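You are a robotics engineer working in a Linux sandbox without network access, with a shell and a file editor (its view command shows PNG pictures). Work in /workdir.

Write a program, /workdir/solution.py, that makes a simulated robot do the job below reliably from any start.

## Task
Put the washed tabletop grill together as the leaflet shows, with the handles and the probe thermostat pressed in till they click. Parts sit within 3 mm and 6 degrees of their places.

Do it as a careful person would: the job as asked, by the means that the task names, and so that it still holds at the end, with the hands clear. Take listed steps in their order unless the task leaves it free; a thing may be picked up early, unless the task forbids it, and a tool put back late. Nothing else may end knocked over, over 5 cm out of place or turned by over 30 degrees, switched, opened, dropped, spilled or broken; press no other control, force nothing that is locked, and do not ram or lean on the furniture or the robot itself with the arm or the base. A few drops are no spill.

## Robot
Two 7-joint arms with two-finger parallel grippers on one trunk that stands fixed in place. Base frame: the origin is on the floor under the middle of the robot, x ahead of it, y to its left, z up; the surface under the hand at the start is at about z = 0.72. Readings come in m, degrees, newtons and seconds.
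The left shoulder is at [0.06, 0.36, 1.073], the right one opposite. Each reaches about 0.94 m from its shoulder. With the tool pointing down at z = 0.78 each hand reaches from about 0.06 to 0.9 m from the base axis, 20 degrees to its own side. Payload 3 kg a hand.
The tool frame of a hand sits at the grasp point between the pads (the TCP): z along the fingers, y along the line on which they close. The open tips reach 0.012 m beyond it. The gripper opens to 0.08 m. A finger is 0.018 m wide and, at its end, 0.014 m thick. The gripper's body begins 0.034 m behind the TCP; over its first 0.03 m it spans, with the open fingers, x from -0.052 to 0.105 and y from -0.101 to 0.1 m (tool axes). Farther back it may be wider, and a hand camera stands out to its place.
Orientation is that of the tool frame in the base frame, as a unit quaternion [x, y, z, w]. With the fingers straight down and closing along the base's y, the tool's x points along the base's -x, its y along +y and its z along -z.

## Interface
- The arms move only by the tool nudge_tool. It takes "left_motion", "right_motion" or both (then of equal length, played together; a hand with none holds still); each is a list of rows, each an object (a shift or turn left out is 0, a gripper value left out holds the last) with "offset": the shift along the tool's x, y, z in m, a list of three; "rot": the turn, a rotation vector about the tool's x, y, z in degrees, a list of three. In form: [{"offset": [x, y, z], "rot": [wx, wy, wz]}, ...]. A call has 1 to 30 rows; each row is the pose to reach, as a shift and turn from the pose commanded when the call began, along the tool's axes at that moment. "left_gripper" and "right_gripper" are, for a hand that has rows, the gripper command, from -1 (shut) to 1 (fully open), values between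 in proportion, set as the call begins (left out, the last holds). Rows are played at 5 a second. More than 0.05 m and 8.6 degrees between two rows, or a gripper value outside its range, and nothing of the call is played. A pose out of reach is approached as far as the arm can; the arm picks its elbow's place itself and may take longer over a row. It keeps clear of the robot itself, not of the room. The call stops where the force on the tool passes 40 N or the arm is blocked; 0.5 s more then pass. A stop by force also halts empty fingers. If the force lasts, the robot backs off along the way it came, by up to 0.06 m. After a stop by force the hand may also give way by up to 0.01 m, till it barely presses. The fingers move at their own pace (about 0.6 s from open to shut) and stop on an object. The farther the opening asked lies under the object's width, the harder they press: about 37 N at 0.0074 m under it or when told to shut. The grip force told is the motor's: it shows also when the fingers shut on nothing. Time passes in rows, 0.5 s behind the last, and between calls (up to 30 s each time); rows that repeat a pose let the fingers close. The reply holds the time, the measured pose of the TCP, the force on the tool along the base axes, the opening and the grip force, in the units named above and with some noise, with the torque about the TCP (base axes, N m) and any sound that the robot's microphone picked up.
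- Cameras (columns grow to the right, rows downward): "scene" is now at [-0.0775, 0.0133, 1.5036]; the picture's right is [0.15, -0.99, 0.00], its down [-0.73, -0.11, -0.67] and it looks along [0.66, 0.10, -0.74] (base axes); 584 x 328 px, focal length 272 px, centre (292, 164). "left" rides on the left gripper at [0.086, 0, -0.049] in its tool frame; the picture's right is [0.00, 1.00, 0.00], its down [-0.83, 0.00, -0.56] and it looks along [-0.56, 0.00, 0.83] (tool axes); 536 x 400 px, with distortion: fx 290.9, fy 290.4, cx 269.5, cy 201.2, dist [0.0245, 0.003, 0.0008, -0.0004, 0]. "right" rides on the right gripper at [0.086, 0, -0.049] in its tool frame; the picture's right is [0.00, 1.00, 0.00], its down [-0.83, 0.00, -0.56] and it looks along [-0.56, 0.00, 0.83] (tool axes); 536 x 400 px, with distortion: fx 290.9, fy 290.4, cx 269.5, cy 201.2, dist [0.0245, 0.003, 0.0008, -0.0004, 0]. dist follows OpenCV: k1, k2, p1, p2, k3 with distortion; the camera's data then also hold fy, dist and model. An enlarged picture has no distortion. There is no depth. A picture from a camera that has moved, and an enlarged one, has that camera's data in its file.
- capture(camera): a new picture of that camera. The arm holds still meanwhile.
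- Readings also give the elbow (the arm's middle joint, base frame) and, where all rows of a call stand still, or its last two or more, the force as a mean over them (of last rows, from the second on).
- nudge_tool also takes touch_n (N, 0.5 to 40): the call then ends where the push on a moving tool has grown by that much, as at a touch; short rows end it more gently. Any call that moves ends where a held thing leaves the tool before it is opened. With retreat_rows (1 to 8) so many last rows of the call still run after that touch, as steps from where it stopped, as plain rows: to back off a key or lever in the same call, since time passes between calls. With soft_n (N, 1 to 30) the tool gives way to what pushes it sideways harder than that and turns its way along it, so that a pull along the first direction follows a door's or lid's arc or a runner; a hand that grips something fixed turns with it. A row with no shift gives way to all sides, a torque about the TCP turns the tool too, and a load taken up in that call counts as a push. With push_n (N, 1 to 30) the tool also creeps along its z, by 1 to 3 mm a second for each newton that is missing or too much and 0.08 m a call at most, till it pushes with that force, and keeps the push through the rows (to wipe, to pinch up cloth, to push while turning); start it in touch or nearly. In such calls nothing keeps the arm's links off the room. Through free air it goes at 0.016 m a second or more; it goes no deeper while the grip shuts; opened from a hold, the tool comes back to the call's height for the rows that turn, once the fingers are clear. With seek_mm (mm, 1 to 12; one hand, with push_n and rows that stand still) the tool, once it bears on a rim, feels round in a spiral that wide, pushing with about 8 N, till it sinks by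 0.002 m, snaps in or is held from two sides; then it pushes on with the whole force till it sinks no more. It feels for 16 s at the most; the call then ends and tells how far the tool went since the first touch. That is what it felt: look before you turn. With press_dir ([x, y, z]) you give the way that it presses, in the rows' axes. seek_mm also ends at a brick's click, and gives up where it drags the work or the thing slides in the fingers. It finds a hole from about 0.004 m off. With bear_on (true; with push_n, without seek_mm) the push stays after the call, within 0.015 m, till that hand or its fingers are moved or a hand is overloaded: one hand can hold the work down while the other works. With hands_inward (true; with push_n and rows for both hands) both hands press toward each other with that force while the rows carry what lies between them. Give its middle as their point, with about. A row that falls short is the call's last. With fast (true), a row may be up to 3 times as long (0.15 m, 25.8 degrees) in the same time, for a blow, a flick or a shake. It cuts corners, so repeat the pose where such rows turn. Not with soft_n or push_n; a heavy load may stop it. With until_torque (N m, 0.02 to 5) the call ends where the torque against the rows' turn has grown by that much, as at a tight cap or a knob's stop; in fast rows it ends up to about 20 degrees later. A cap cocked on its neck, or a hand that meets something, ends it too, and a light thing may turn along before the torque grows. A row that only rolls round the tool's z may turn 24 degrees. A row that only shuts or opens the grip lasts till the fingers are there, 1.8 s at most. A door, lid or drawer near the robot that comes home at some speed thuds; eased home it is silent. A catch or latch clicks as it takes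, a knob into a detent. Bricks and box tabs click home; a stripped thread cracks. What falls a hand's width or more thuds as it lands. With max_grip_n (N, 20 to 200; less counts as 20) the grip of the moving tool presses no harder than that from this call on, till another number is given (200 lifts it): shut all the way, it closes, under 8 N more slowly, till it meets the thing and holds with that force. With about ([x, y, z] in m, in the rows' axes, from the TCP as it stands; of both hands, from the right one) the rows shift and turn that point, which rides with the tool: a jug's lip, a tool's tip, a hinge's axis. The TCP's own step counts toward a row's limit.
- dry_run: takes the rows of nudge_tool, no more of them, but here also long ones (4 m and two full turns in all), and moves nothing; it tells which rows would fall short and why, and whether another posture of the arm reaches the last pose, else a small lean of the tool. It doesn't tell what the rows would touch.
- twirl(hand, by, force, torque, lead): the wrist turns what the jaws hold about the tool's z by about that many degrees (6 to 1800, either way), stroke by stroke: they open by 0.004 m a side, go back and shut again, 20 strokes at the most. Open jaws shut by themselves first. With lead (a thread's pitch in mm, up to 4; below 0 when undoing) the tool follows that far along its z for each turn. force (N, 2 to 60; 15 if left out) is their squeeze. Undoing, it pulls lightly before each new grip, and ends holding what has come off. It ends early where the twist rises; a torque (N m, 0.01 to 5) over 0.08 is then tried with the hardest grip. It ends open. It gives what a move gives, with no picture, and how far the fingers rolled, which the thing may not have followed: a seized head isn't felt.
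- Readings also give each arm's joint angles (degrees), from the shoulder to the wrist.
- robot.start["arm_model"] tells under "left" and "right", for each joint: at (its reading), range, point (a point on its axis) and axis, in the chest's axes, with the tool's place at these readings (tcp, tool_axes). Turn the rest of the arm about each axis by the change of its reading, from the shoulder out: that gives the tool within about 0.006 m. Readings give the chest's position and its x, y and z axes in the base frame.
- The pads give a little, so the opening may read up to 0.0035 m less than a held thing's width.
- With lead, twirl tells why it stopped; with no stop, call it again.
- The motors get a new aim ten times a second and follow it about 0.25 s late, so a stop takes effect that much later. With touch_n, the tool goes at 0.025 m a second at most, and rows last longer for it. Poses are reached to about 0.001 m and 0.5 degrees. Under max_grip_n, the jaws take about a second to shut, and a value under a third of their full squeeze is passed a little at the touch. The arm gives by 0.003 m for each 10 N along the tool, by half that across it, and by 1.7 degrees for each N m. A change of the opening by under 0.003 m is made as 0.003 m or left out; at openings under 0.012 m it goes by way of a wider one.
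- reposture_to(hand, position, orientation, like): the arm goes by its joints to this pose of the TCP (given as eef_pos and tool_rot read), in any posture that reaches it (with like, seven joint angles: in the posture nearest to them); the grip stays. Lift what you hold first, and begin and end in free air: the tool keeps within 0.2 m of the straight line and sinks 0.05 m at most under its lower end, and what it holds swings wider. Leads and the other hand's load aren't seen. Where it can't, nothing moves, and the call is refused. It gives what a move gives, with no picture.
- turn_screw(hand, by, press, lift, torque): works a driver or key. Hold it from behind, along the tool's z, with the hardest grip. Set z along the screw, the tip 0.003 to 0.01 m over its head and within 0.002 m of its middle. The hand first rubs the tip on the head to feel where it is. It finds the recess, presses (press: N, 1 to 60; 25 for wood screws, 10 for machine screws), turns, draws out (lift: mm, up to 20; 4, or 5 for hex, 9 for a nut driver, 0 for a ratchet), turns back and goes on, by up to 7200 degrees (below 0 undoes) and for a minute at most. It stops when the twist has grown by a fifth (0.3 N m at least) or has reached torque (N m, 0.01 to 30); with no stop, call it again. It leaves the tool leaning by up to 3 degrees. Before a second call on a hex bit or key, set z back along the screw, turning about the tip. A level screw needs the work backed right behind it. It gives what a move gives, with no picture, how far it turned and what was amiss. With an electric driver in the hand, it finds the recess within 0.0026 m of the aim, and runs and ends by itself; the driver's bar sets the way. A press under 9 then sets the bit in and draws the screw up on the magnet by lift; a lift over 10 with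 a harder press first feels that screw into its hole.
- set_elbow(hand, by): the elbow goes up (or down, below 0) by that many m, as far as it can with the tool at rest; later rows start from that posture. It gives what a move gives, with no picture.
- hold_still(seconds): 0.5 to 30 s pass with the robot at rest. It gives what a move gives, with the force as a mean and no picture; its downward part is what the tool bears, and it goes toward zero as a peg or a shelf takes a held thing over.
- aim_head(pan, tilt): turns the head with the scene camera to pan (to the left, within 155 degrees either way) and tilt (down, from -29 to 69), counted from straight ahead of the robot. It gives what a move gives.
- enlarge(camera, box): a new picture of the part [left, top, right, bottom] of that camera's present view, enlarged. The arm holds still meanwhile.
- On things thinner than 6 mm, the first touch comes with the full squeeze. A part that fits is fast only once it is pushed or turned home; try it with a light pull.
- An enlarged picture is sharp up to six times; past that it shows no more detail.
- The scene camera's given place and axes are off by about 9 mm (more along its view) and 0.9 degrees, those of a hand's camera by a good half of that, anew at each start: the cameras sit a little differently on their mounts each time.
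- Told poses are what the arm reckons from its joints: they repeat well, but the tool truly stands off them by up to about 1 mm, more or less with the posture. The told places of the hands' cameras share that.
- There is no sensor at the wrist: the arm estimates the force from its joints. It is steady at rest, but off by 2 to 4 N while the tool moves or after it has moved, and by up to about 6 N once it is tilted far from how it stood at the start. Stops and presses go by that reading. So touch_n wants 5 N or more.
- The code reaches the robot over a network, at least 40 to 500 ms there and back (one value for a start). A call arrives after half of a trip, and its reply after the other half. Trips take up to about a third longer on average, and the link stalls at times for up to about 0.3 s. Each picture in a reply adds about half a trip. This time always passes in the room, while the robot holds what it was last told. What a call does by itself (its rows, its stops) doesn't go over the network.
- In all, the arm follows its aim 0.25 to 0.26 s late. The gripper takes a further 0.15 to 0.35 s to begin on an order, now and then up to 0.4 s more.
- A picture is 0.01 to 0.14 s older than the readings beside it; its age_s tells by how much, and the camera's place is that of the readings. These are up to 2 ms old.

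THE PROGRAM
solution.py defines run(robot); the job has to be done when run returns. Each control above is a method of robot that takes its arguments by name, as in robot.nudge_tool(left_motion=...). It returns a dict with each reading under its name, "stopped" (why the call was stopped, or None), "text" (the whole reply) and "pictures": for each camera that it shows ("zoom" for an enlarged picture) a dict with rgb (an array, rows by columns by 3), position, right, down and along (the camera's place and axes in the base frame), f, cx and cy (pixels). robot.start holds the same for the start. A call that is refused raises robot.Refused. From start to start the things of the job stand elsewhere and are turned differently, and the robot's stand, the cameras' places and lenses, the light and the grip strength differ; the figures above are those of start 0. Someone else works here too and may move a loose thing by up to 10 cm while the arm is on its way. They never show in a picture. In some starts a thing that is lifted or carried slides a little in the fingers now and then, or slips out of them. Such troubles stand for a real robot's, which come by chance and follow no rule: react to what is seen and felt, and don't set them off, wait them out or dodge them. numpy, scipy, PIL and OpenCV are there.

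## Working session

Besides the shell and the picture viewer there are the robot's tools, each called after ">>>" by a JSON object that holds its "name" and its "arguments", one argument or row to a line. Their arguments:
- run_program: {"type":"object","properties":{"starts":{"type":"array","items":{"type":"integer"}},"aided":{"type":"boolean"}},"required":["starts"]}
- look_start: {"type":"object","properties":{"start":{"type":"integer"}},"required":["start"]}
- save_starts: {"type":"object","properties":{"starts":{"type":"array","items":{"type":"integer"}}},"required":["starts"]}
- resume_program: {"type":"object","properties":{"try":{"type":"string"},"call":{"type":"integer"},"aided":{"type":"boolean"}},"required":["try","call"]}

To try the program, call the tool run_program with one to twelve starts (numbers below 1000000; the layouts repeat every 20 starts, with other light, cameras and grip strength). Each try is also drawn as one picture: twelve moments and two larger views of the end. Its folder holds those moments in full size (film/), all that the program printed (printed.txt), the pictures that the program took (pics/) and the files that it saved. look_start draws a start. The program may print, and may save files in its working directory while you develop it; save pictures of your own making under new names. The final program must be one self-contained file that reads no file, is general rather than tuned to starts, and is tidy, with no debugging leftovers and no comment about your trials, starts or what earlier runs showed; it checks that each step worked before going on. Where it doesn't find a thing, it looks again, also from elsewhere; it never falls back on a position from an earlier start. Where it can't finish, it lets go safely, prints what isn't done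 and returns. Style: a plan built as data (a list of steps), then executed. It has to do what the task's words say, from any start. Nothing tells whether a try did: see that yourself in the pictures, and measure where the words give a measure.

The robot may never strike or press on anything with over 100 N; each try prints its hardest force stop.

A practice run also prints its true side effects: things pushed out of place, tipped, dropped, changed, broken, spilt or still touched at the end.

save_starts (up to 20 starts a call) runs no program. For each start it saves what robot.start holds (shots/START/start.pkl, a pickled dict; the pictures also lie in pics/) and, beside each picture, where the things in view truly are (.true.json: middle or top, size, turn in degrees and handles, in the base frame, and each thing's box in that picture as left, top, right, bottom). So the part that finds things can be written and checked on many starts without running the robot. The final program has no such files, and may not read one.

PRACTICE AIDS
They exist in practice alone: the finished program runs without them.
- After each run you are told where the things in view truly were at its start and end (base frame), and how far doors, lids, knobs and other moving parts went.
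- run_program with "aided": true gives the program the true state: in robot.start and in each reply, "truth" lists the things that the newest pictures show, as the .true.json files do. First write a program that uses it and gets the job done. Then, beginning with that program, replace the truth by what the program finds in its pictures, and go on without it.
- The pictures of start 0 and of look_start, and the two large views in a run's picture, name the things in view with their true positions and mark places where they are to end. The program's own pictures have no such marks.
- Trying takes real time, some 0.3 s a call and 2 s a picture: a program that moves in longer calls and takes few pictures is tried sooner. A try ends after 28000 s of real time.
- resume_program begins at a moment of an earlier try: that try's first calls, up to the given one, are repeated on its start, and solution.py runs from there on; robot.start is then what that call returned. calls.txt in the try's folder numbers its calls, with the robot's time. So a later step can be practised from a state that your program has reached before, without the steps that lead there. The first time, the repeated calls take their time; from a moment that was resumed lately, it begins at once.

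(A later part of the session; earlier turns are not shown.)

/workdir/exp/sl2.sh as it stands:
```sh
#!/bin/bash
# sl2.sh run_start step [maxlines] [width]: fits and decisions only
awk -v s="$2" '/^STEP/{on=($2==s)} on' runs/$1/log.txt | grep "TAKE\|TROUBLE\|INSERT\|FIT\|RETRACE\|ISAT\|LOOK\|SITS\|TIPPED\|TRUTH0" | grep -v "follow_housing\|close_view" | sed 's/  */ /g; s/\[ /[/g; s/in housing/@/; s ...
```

```bash
cd /workdir && exp/sl2.sh 025_start113 12 60 170; grep -h "TAKE" runs/025_*/log.txt | grep -i "long" | cut -c1-150 | head -30
```

```text
 TAKE long splash guard left hold 0 slack 0 at [197.8 16.8 4.4 -3.9 -2.7 90.1] to [89. 0. 44. 0. 0. 90.]
 f178_take_guard 0.52/128 [-0. 0.1 0. 1.5 0. -1.3] @ [197.9 16.8 4.4 3.9 -5. -91. ]
 f179_take_guard 0.52/127 [-0. 0.2 0. 1.5 0. -1.3] @ [198. 16.8 4.4 4. -5.1 -91.1]
 TROUBLE Lost('the long splash guard is not where it was') call 395
 f181_examine_guard 0.79/445 0.86/232 0.71/213 [0.1 -0.3 -1.3 -0.4 -0.2 0.2] @ [197.9 17. 4. 2.7 -4.2 -89.9]
 f182_examine_guard 0.79/445 0.86/232 0.71/213 [0.1 -0.4 -1.4 -0.5 -0.2 0.2] @ [197.8 17. 3.9 2.6 -4.2 -89.9]
 RETRACE 2 long splash guard last [197.9 16.9 4.4 2.7 -3.9 -89.8] -> [] 48s
 TROUBLE(choose) Trouble('no long splash guard is to be found') call 411
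 f183_examine_guard 0.77/446 0.83/232 0.68/214 [-0. 0.2 -0.2 -0. -0.2 0.1] @ [198.3 17.2 4.9 3. -4.4 -89.9]
 f184_examine_guard 0.77/446 0.84/232 0.68/214 [-0. 0.1 -0.3 -0.1 -0.1 0.2] @ [198.2 17.1 4.7 2.9 -4.3 -89.8]
 RETRACE 3 long splash guard last [197.9 16.9 4.4 2.7 -3.9 -89.8] -> [(array([198.3, 17.2, 4.9, 3. , -4.4, -89.9]), False)] 52s
 TAKE long splash guard left hold 1 slack 0 at [198.3 17.2 4.9 3. -4.4 -89.9] to [89. 0. 44. 0. 0. 90.]
 f186_take_guard 0.80/170 [0. 0. 0.1 -0.4 -0. 0.2] @ [198.3 17. 5. 2.6 -4.1 -89.7]
 f187_take_guard 0.79/170 [0.1 0.1 0.1 -0.4 -0. 0.2] @ [198.4 16.9 5. 2.6 -4.1 -89.7]
 f190_grip_guard 0.93/158 0.98/68 0.88/90 [1.4 0. 0.5 -0. 0.6 -0.2] @ [89. 2.2 100.8 -0.3 0.2 89.8]
 f193_grip_guard 0.92/193 0.98/68 0.89/125 [0.1 -0.1 0.1 -0.1 0. -0. ] @ [89.3 1.8 92.3 -0.8 0.5 89.8]
 f196_grip_guard 0.85/214 0.97/71 0.79/144 [0.1 -0. -0.5 -0.1 0.1 -0. ] @ [88.1 -0.4 69.9 -0. 0.1 90.3]
 f197_grip_guard 0.90/211 0.96/69 0.86/143 [0.3 -0.5 -0.8 -0.4 -0.2 -0.1] @ [88.7 -0.1 69.6 -0.1 -0.5 90.2]
 INSERT True off [2.5 -0.2 1.2] clicked False
 f200_seat_guard 0.81/376 0.73/172 0.83/204 [-0.1 0.1 -0.1 1.8 0. -0.1] @ [88.9 -0.1 43.9 1.4 1.5 89.9]
 f201_seat_guard 0.84/373 0.82/170 0.81/203 [-0.2 0.7 1.1 2.5 0.2 -0.2] @ [88.3 -0.2 45.1 1.8 2.1 89.8]
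 ISAT True [-0.1 0.1 -0.1 1.8 0. -0.1]
 ISAT True [-0.1 0.1 -0.1 1.8 0. -0.1]
 LOOK sloped splash guard left seat 10 call 452
 f204_seat_guard 0.83/418 0.87/214 0.76/204 [-0.3 0.1 0.1 2.1 0. -0.1] @ [4.7 129.1 44.1 2.1 0. -0.1]
 f205_seat_guard 0.80/409 0.81/206 0.78/204 [-0.4 0.2 0.7 2.3 -0.2 0. ] @ [4.6 129.2 44.7 2.3 -0.2 0. ]
 SITS True
 LOOK sloped splash guard right seat 11 call 455
 f208_seat_guard 0.95/316 0.94/205 0.96/111 [0.3 0. 0.1 -2.3 -0. -0. ] @ [5.3 -129. 44.1 -2.3 -0. -0. ]
 SITS True
 TAKE long splash guard left hold 0 slack 0 at [197.8  16.8   4.4  -3.9  -2.7  90.1] to [89.  0. 44.  0.  0. 90.]
 TAKE long splash guard left hold 1 slack 0 at [198.3  17.2   4.9   3.   -4.4 -89.9] to [89.  0. 44.  0.  0. 90.]
 TAKE long splash guard left hold 2 slack -8 at [200.    5.4   4.8   3.8  -3.7 -90.1] to [89.  0. 44.  0.  0. 90.]
 TAKE long splash guard left hold 0 slack -2 at [190.2  43.4   6.5   3.5  -3.6 -88.2] to [89.  0. 44.  0.  0. 90.]
 TAKE long splash guard left hold 2 slack -6 at [198.3  -7.1   3.9  -3.   -3.5  91.6] to [89.  0. 44.  0.  0. 90.]
 TAKE long splash guard left hold 0 slack 0 at [202.  -48.    5.5  -4.8  -4.   86.1] to [89.  0. 44.  0.  0. 90.]
 TAKE long splash guard left hold 0 slack 0 at [184.2 -41.6   4.1  -3.1  -3.3  87. ] to [89.  0. 44.  0.  0. 90.]
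 TAKE long splash guard left hold 3 slack 8 at [203.6  16.8   4.3   3.5  -3.5 -88.7] to [89.  0. 44.  0.  0. 90.]
 TAKE long splash guard left hold 0 slack 0 at [178.8 -24.3   2.3   2.2  -2.9 -91. ] to [89.  0. 44.  0.  0. 90.]
 TAKE long splash guard left hold 0 slack -2 at [193.9 -34.5   3.8  -3.6  -3.3  85.8] to [89.  0. 44.  0.  0. 90.]
 TAKE long splash guard left hold 0 slack 0 at [205.8 -37.2   6.2  -3.9  -3.8  89.3] to [89.  0. 44.  0.  0. 90.]
 TAKE long splash guard left hold 0 slack 0 at [202.3  -4.6   4.7  -3.6  -3.2  86.8] to [89.  0. 44.  0.  0. 90.]
 TAKE long splash guard left hold 1 slack 0 at [202.4  -4.2   5.6   3.7  -4.1 -93.2] to [89.  0. 44.  0.  0. 90.]
 TAKE long splash guard left hold 0 slack 0 at [192.7  39.8   4.4  -3.7  -4.   95.6] to [89.  0. 44.  0.  0. 90.]
```

```bash
cd /workdir && cat src/g_bench.py; cat src/a_head.py | head -50
```

```text
# ---------------------------------------------------------------------------------------------------------- bench

@dataclass(eq=False)
class Place:
    """Where a part may be put, in the housing's frame."""
    pose: np.ndarray
    clear: tuple = (0, 0, 25)       # the shift by which the part is clear of that place, mm
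    drop: float = 0.0               # how far above it the fingers let go, mm
    guided: float = 3.0             # how far before it the part is already guided, mm
    clicks: bool = False
    within: float = 4.0             # how far from it the part may be seen, mm; less where the part is not held to it
    play: tuple = (1.5, 1.5, 2, 1.5, 1.5, 1)    # how it may lie otherwise there: along and about its axes, mm, degrees
    tries: tuple = (None,) * 3      # for each try, the shift by which the part is aimed off, mm; None is to feel round
    wall: int = 0                   # the side, along its y, of the wall on which the part is to lean
    exact: bool = True              # whether the part has to be measured in the fingers before it goes there

    @property
    def leaning(self):
        """The motion, in the housing's frame, that leans a guard on that wall; upright, it would tip farther."""
        return self.pose @ mm(0, 1.7 * self.wall, 14.5) @ turn(x=-1.3 * self.wall) @ mm(z=-14) @ inv(self.pose)


def slot(pose, wall):
    """The place of a guard."""
    tries = [(0, 0), (0, 0), (0, 1), (0, -1), (1.5, 0), (-1.5, 0), (1.5, 1), (-1.5, -1), (1.5, -1), (-1.5, 1), (0, 2),
             (0, -2), (3, 0), (-3, 0)]
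    return Place(pose, (0, 0, 26), guided=9, within=2.3, play=(1.2, 0.5, 0.5, 3, 0.4, 0.3), tries=tries, wall=wall)


def socket(pose, depth, **rest):
    """The place of a part that goes in from the front."""
    tries = [(0, 0), (0, 1.2), (0, -1.2), (0, 0, 1.2), (0, 0, -1.2), None, None]
    return Place(pose, (-depth, 0, 0), play=(2, 1.2, 0.6, 0.5, 0.5, 1), tries=tries, **rest)


@dataclass(eq=False)
class Part:
    kind: Kind
    pose: np.ndarray
    place: Place = None             # where it was last put
    seated: bool = False
    sought: int = 0                 # how often it has been looked for in vain

    @property
    def body(self):
        return self.kind.shape, self.pose

    @property
    def middle(self):
        return apply(self.pose, self.kind.shape.middle)


def upright_at(shape, pose):
    """The base's axes at a shape's middle, in the shape's own frame."""
    return inv(pose) @ shift(*apply(pose, shape.middle))


def along_ray(shape, pose, view):
    """Axes at a shape's middle, in the shape's own frame, whose z is the line of sight."""
    frame = shift(*apply(pose, shape.middle))
    ray = unit(frame[:3, 3] - view.pose[:3, 3])
    across = unit(np.cross(ray, X))
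    frame[:3, :3] = np.c_[across, np.cross(ray, across), ray]
    return inv(pose) @ frame


def has_tone(kind, pose, views, others):
    """Whether a place in the views is about as bright, and as grey, as the kind."""
    colours = []
    for view in views:
        points = apply(pose, kind.shape.filling)
        points = points[view.shows(points, others=others)]
        if len(points):
            colours += list(view.colours(points) / view.usual)
    if not colours:
        return False
    colour, (darkest, brightest, most_coloured) = np.median(colours, 0), kind.tone
    return darkest < colour.mean() < brightest and np.ptp(colour) / max(colour.max(), 0.5) < most_coloured


class Bench:
    """What is known of the table: where the housing stands and where the parts are."""

    def __init__(self, housing):
        self.housing = housing
        self.table = housing        # where the housing stood at first
        self.parts = []
        self.lost = []              # parts that are to be looked for near where they were last known
        self.haunts = []            # the kind, pose and place wherever a part has been or was to go
        self.holders = []           # the room of parts that have stood in holders or on pegs
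        self.stands = []            # the holders that are big enough to be in the fingers' way
        self.misses = []            # the kind, spot, arm and hold of each grasp that failed

    def bodies(self, but=None):
        return [(HOUSING, self.housing)] + [part.body for part in self.parts if part is not but]

    def room(self, bodies, but=None, most=0.02):
        return room_between(bodies, self.bodies(but) + [(SURROUNDINGS, self.table), (TOP, self.table)], most)

    def missing(self, kind):
        return kind.count - sum(part.kind is kind for part in self.parts)

    def loose(self, kind):
        return [part for part in self.parts if part.kind is kind and not part.seated]

    def neighbours(self, part, distance):
        """The loose parts that stand within a distance of a part, the nearest first."""
        rooms = {other: room_between([part.body], [other.body], distance)
                 for other in self.parts if other is not part and not other.seated}
        return sorted((other for other in rooms if rooms[other] < distance), key=rooms.get)

    def is_urgent(self, part):
        """Whether a part lies in the housing, or is a guard that leans on another or that others may lean on."""
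        inside = np.all(np.abs(apply(inv(self.housing), part.middle)[:2]) < (0.1, 0.16))
        return inside or bool(part.kind.sway) and (lean(part.pose) > 12 or len(self.neighbours(part, 0.032)) > 1)

    def leave(self, part):
        """Takes note of where a part is taken from."""
        self.haunts.append((part.kind, part.pose, part.place))
        standing = lean(part.pose) < 8 and abs(part.pose[2, 3] - self.table[2, 3]) < 12 * MM
        if standing and part.kind is HANDLE:
            self.stands.append((STAND, part.pose))
        if standing and part.kind in (CHUTE, INSULATOR) and part.place is None:
            self.holders.append(part.body)

    def lose(self, part):
        if part in self.parts:
            self.parts.remove(part)
            self.lost.append(part)
            self.haunts.append((part.kind, part.pose, part.place))

    def add(self, kind, pose):
        """Takes note of a part that has been found, in the stead of the nearest lost one."""
        part = Part(kind, pose, self.place_at(kind, pose))
        self.parts.append(part)
        lost = [other for other in self.lost if other.kind is kind]
        if lost:
            self.lost.remove(min(lost, key=lambda other: np.linalg.norm(other.middle - part.middle)))

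    def place_at(self, kind, pose):
        """The place in which a part with this pose is, or into which it had begun to go, if there is one."""
        middle = apply(pose, kind.shape.middle)
        return next((place for other, haunt, place in self.haunts[::-1]
                     if other is kind and np.linalg.norm(apply(haunt, kind.shape.middle) - middle) < 15 * MM), None)

    def misses_at(self, part):
        """The arms and holds with which grasps have failed where a part is taken to be."""
        return [(arm, hold) for kind, spot, arm, hold in self.misses
                if kind is part.kind and np.linalg.norm(spot - part.middle) < 12 * MM]

    def plausible(self, kind, pose, views):
        """Whether a part not yet known may be at a pose: in a place, or with the right tone, room and a support."""
        shape, middle = kind.shape, apply(pose, kind.shape.middle)
        if any(np.linalg.norm(middle - part.middle) < 12 * MM for part in self.parts if part.kind is kind):
            return False
        low = apply(pose, shape.frame)[:, 2].min() < self.table[2, 3] + 25 * MM
        return bool(self.place_at(kind, pose)) or (
            has_tone(kind, pose, views, self.bodies()) and self.room([(shape, mm(z=3) @ pose)]) > -4 * MM
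            and (low or room_between([(shape, mm(z=-6) @ pose)], self.bodies()) < 2 * MM))

    def levels_at(self, spot):
        """The heights above the table, in millimetres, of the tops on which something may lie round a spot."""
        if np.any(np.abs(apply(inv(self.housing), spot)[:2]) > (0.16, 0.22)):
            return [4]
        return [4, 67] if any(part.kind is PLATE and part.seated for part in self.parts) else [4, 40, 60]

    def refit(self, part, views):
        """Measures a loose part anew: it may have been shifted or, if it is a guard, have leant over in its slot."""
        shape = part.kind.shape
        doubt, wider = spread(1.5, 1.5, 1, 1, 1, 1.5, upright_at(shape, part.pose)), (3, 3, 1, 1, 1, 3)
        if part.kind.sway:
            doubt, wider = spread(1.5, 0.8, 1, 3, 0.1, 1, mm(z=7)), (2, 1.5, 1, 2.5, 1, 2)
        return best_fit(shape, part.pose, views, doubt, wider, self.bodies(part))

    def candidates(self, kind, views, levels):
        """Fits of a kind's shape to the likeliest places in the views, where it would rest on tops at the levels."""
        shape, fits = kind.shape, []
        for view, rest, level in itertools.product(views, kind.rests, levels):
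            rest = shift(*-apply(rest, shape.middle)[:2]) @ rest
            sweep = 360 / sum((rest @ twin @ inv(rest))[2, 2] > 0.99 for twin in kind.twins)
            centre = view.ground(view.centre, self.table[2, 3] + level * MM)[0]
            radius = 0.4 * np.linalg.norm(view.pose[:3, 3] - centre) * view.size[0] / view.focal
            poses = (pose for pose in search(view, shape, rest, centre, radius, kind.grid, sweep, 80)
                     if self.plausible(kind, pose, views))
            for pose in itertools.islice(poses, 3 + 2 * kind.count):
                about = upright_at(shape, pose)
                for start in [pose, pose @ about @ turn(z=180) @ inv(about)][:1 + (sweep > 180)]:
                    doubt = spread(2, 2, 3, 2.5, 2.5, 2, upright_at(shape, start))
                    fits.append(self.discount(kind, fit(shape, start, views, doubt, self.bodies())))
        return fits

    def fallen(self, part, views, levels):
        """Fits of a lost part near its last pose, where it may have come to lie askew or to lean on something."""
        kind, shape, fits = part.kind, part.kind.shape, []
        radius, sweep = (0.05, 30) if kind.sway else (0.1, 360)
        for view, fall, level in itertools.product(views[0 if kind.sway else -2:], kind.falls, levels):
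            rest = shift(*-apply(fall, shape.middle)[:2], -apply(fall, shape.frame)[:, 2].min()) @ fall
            centre = np.r_[part.middle[:2], self.table[2, 3] + level * MM]
            poses = search(view, shape, turn(z=heading(part.pose)) @ rest, centre, radius, kind.grid, sweep, 20)
            for pose in itertools.islice((pose for pose in poses if self.plausible(kind, pose, views)), 3):
                doubt = spread(1.5, 1.5, 6, 4, 4, 2, along_ray(shape, pose, view))
                fits.append(fit(shape, pose, views, doubt, self.bodies()))
        return [self.polish(kind, found.pose, views) for found in sorted(fits, key=lambda found: -found.score)[:12]]

    def polish(self, kind, pose, views):
        doubt = spread(1, 1, 1, 3, 3, 2, upright_at(kind.shape, pose))
        return self.discount(kind, fit(kind.shape, pose, views, doubt, self.bodies()))

    def discount(self, kind, found):
        """Lowers the score of a find where grasps have failed, or which rests on one view or on parallel edges only."""
        found.score += kind.faint
        found.score -= 0.04 * len(self.misses_at(Part(kind, found.pose))) + 0.12 * (found.views < 2)
        found.score -= 0.5 * max(0.5 - found.all_round, 0)
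        return found


"""Assembles the tabletop grill shown on the leaflet.

Every part is known by its shape. The hand cameras find it on the table, measure it in the fingers and measure the
place where it belongs; the steps of the leaflet are the list PLAN at the end of this file.
Lengths are in metres and angles in degrees, except that shapes and their places are given in millimetres.
"""
import copy
import functools
import itertools
import re
from dataclasses import dataclass, field

import cv2
import numpy as np
from scipy.linalg import block_diag, eigh
from scipy.ndimage import gaussian_filter1d
from scipy.spatial.transform import Rotation

MM = 0.001
X, Y, Z = np.eye(3)
OPEN = 80.0             # the widest opening of a hand, mm
TABLE_HEIGHT = 0.72


class Trouble(Exception):
    """A step did not go as planned."""


class Lost(Trouble):
    """A part is not where it should be."""

    def __init__(self, part, how):
        super().__init__("the %s %s" % (part.kind.name, how))
        self.part = part


# ---------------------------------------------------------------------------------------------------------- poses

def turn(x=0.0, y=0.0, z=0.0):
    """The pose of a pure turn, given as a rotation vector in degrees."""
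    pose = np.eye(4)
    pose[:3, :3] = cv2.Rodrigues(np.radians([float(x), float(y), float(z)]))[0]
    return pose


def shift(x=0.0, y=0.0, z=0.0):
    pose = np.eye(4)
    pose[:3, 3] = x, y, z
    return pose
```

```bash
cd /workdir && for d in runs/025_* runs/024_* runs/022_*; do grep -A3 "TAKE long" $d/log.txt | grep "take_guard" | head -1 | cut -c1-60 | sed "s|^|$(basename $d) |"; done; grep -c . runs/025_*/log.txt | head -3; grep -h "RETRACE" runs/025_*/log.txt | cut -c1-170
```

```text
025_start113   FIT f178_take_guard 0.52/128  moved [-0.   0.1  0.   1.5  
025_start114   FIT f170_take_guard 0.91/184  moved [ 0.1 -0.3 -0.  -0.2 -
025_start115   FIT f196_take_guard 0.80/117  moved [ 0.  -0.2  0.1 -1.9  
025_start116   FIT f168_take_guard 0.88/182  moved [ 0.1 -0.3  0.1 -0.1 -
025_start117   FIT f163_take_guard 0.85/187  moved [ 0.  -0.2 -0.   0.1  
025_start119   FIT f170_take_guard 0.94/153  moved [ 0.2 -0.2  0.2  0.2 -
025_start123   FIT f163_take_guard 0.94/185  moved [-0.  -0.2  0.1  0.4  
025_start124   FIT f183_take_guard 0.89/183  moved [ 0.1 -0.3  0.1 -0.  -
025_start127   FIT f164_take_guard 0.69/182  moved [-0.  -0.1  0.1  0.2  
025_start128   FIT f216_take_guard 0.81/187  moved [-0.  -0.3 -0.  -0.2  
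024_start100   FIT f161_take_guard 0.98/179  moved [-0.   0.1  0.2  0.   
024_start102   FIT f188_take_guard 0.94/185  moved [-0.  -0.1  0.1 -0.5  
024_start105   FIT f157_take_guard 0.85/186  moved [-0.  -0.   0.1 -0.4  
024_start106   FIT f187_take_guard 0.67/190  moved [-0.  -0.   0.2  0.4  
024_start112   FIT f180_take_guard 0.94/178  moved [-0.  -0.   0.1 -0.3  
024_start53   FIT f179_take_guard 0.77/188  moved [-0.  -0.2  0.2 -0.2  
024_start81   FIT f156_take_guard 0.92/183  moved [ 0.  -0.4  0.1  0.4 -
024_start84   FIT f188_take_guard 0.31/143  moved [ 0.  -0.1 -0.  -1.8 -
024_start87   FIT f163_take_guard 0.67/169  moved [-0.   0.   0.1  0.1  
024_start88   FIT f193_take_guard 0.93/185  moved [ 0.  -0.1  0.2  0.1 -
024_start90   FIT f164_take_guard 0.86/187  moved [-0.   0.2  0.  -0.2  
024_start97   FIT f165_take_guard 0.96/189  moved [-0.   0.1  0.   0.4  
022_start82   FIT f225_take_guard 0.99/188  moved [-0.   0.2  0.2  1.7  
022_start83   FIT f160_take_guard 0.73/187  moved [-0.   0.1  0.  -0.1  
022_start86   FIT f202_take_guard 0.88/187  moved [ 0.  -0.5  0.1 -0.1 -
022_start92   FIT f184_take_guard 0.97/183  moved [-0.  -0.2  0.2 -0.  -
022_start93   FIT f159_take_guard 0.87/180  moved [ 0.  -0.5  0.1 -1.   
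022_start94   FIT f163_take_guard 0.87/187  moved [ 0.  -0.   0.2  0.1  
022_start95   FIT f170_take_guard 0.86/181  moved [ 0.1 -0.5  0.2 -0.3 -
022_start96   FIT f173_take_guard 0.83/184  moved [ 0.  -0.2  0.   0.1  
022_start97   FIT f207_take_guard 0.91/188  moved [ 0.   0.4 -0.   0.5  
022_start99   FIT f166_take_guard 0.92/153  moved [ 0.1 -0.2  0.1  0.  -
runs/025_start113/log.txt:792
runs/025_start114/log.txt:685
runs/025_start115/log.txt:784
  RETRACE 1 insulator last [ -99.5 -411.9    6.5    0.1    0.1    3.8] -> [(array([ -99.5, -411.4,    7.3,    0.2,   -0. ,    3.8]), False)] 13s
  RETRACE 2 long splash guard last [197.9  16.9   4.4   2.7  -3.9 -89.8] -> [] 48s
  RETRACE 3 long splash guard last [197.9  16.9   4.4   2.7  -3.9 -89.8] -> [(array([198.3,  17.2,   4.9,   3. ,  -4.4, -89.9]), False)] 52s
  RETRACE 4 grease cup last [-108.9 -340.2    7.    -0.3   -0.5   -0.1] -> [(array([ -80. , -346.2,    7.1,    0.4,    0. ,   -4.7]), False)] 36s
  RETRACE 5 grease cup last [ -82.  -346.2   81.4    0.4    0.7   -4.6] -> [(array([ -79.7, -344.8,    8.2,    1.4,   -0.5,   -3.9]), False)] 24s
  RETRACE 6 grease cup last [ -80.9 -345.7   36.5    1.     0.1   -3.9] -> [(array([ -80. , -344.9,    8.9,   -0.6,   -0.3,   -4.6]), False)] 23s
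  RETRACE 1 grease chute last [-125.5 -422.1    8.     0.2   -0.5  -45.7] -> [(array([-101.3, -439.8,    7.7,    0.3,    0. ,  119.7]), False)] 51s
  RETRACE 1 heating element last [-151.9 -182.    -0.5   -0.3   -0.4   -0.4] -> [(array([-168.6, -157.9,    2. ,   -0.3,    0.2,    0.4]), False)] 45s
  RETRACE 1 insulator last [ -16.1 -242.4    6.6   -0.    -0.3   -3.8] -> [(array([ -42. , -291.8,    6.6,    0.3,   -0.3,    3.7]), False)] 29s
  RETRACE 1 grease chute last [-132.5 -159.3    1.4   -0.5    0.1  -21.5] -> [(array([-133.1, -159.9,    1.7,   -0.4,    0.3,  -22.2]), False)] 169s
  RETRACE 2 long splash guard last [202.3  -4.6   4.7   3.3  -3.7 -93.1] -> [(array([202.4,  -4.2,   5.6,   3.7,  -4.1, -93.2]), False)] 21s
  RETRACE 1 insulator last [ -62.7 -162.5    7.5   68.    70.2  -68.1] -> [(array([ -61.3, -162.9,    8. ,   69.6,   69.3,  -69.6]), False)] 56s
  RETRACE 2 carrying handle last [  0.5 152.7  39.7  -0.7  -0.2  -0. ] -> [(array([ -0. , 152.9,  39.2,  -0.1,   0.1,   0.2]), True)] 63s
  RETRACE 3 carrying handle last [   0.2 -153.4   59.9   -0.     0.2    0. ] -> [(array([  -0.8, -152. ,   39.4,    1.3,    0. ,   -0.1]), True)] 61s
```

```bash
cd /workdir && ./mk && diff -rq src tmp/src_025; wc -l solution.py; df -h /workdir | tail -1; du -sh runs | tail -1
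```

```text
2347 solution.py
/dev/vda        252G   33G   49G  41% /
32G	runs
```

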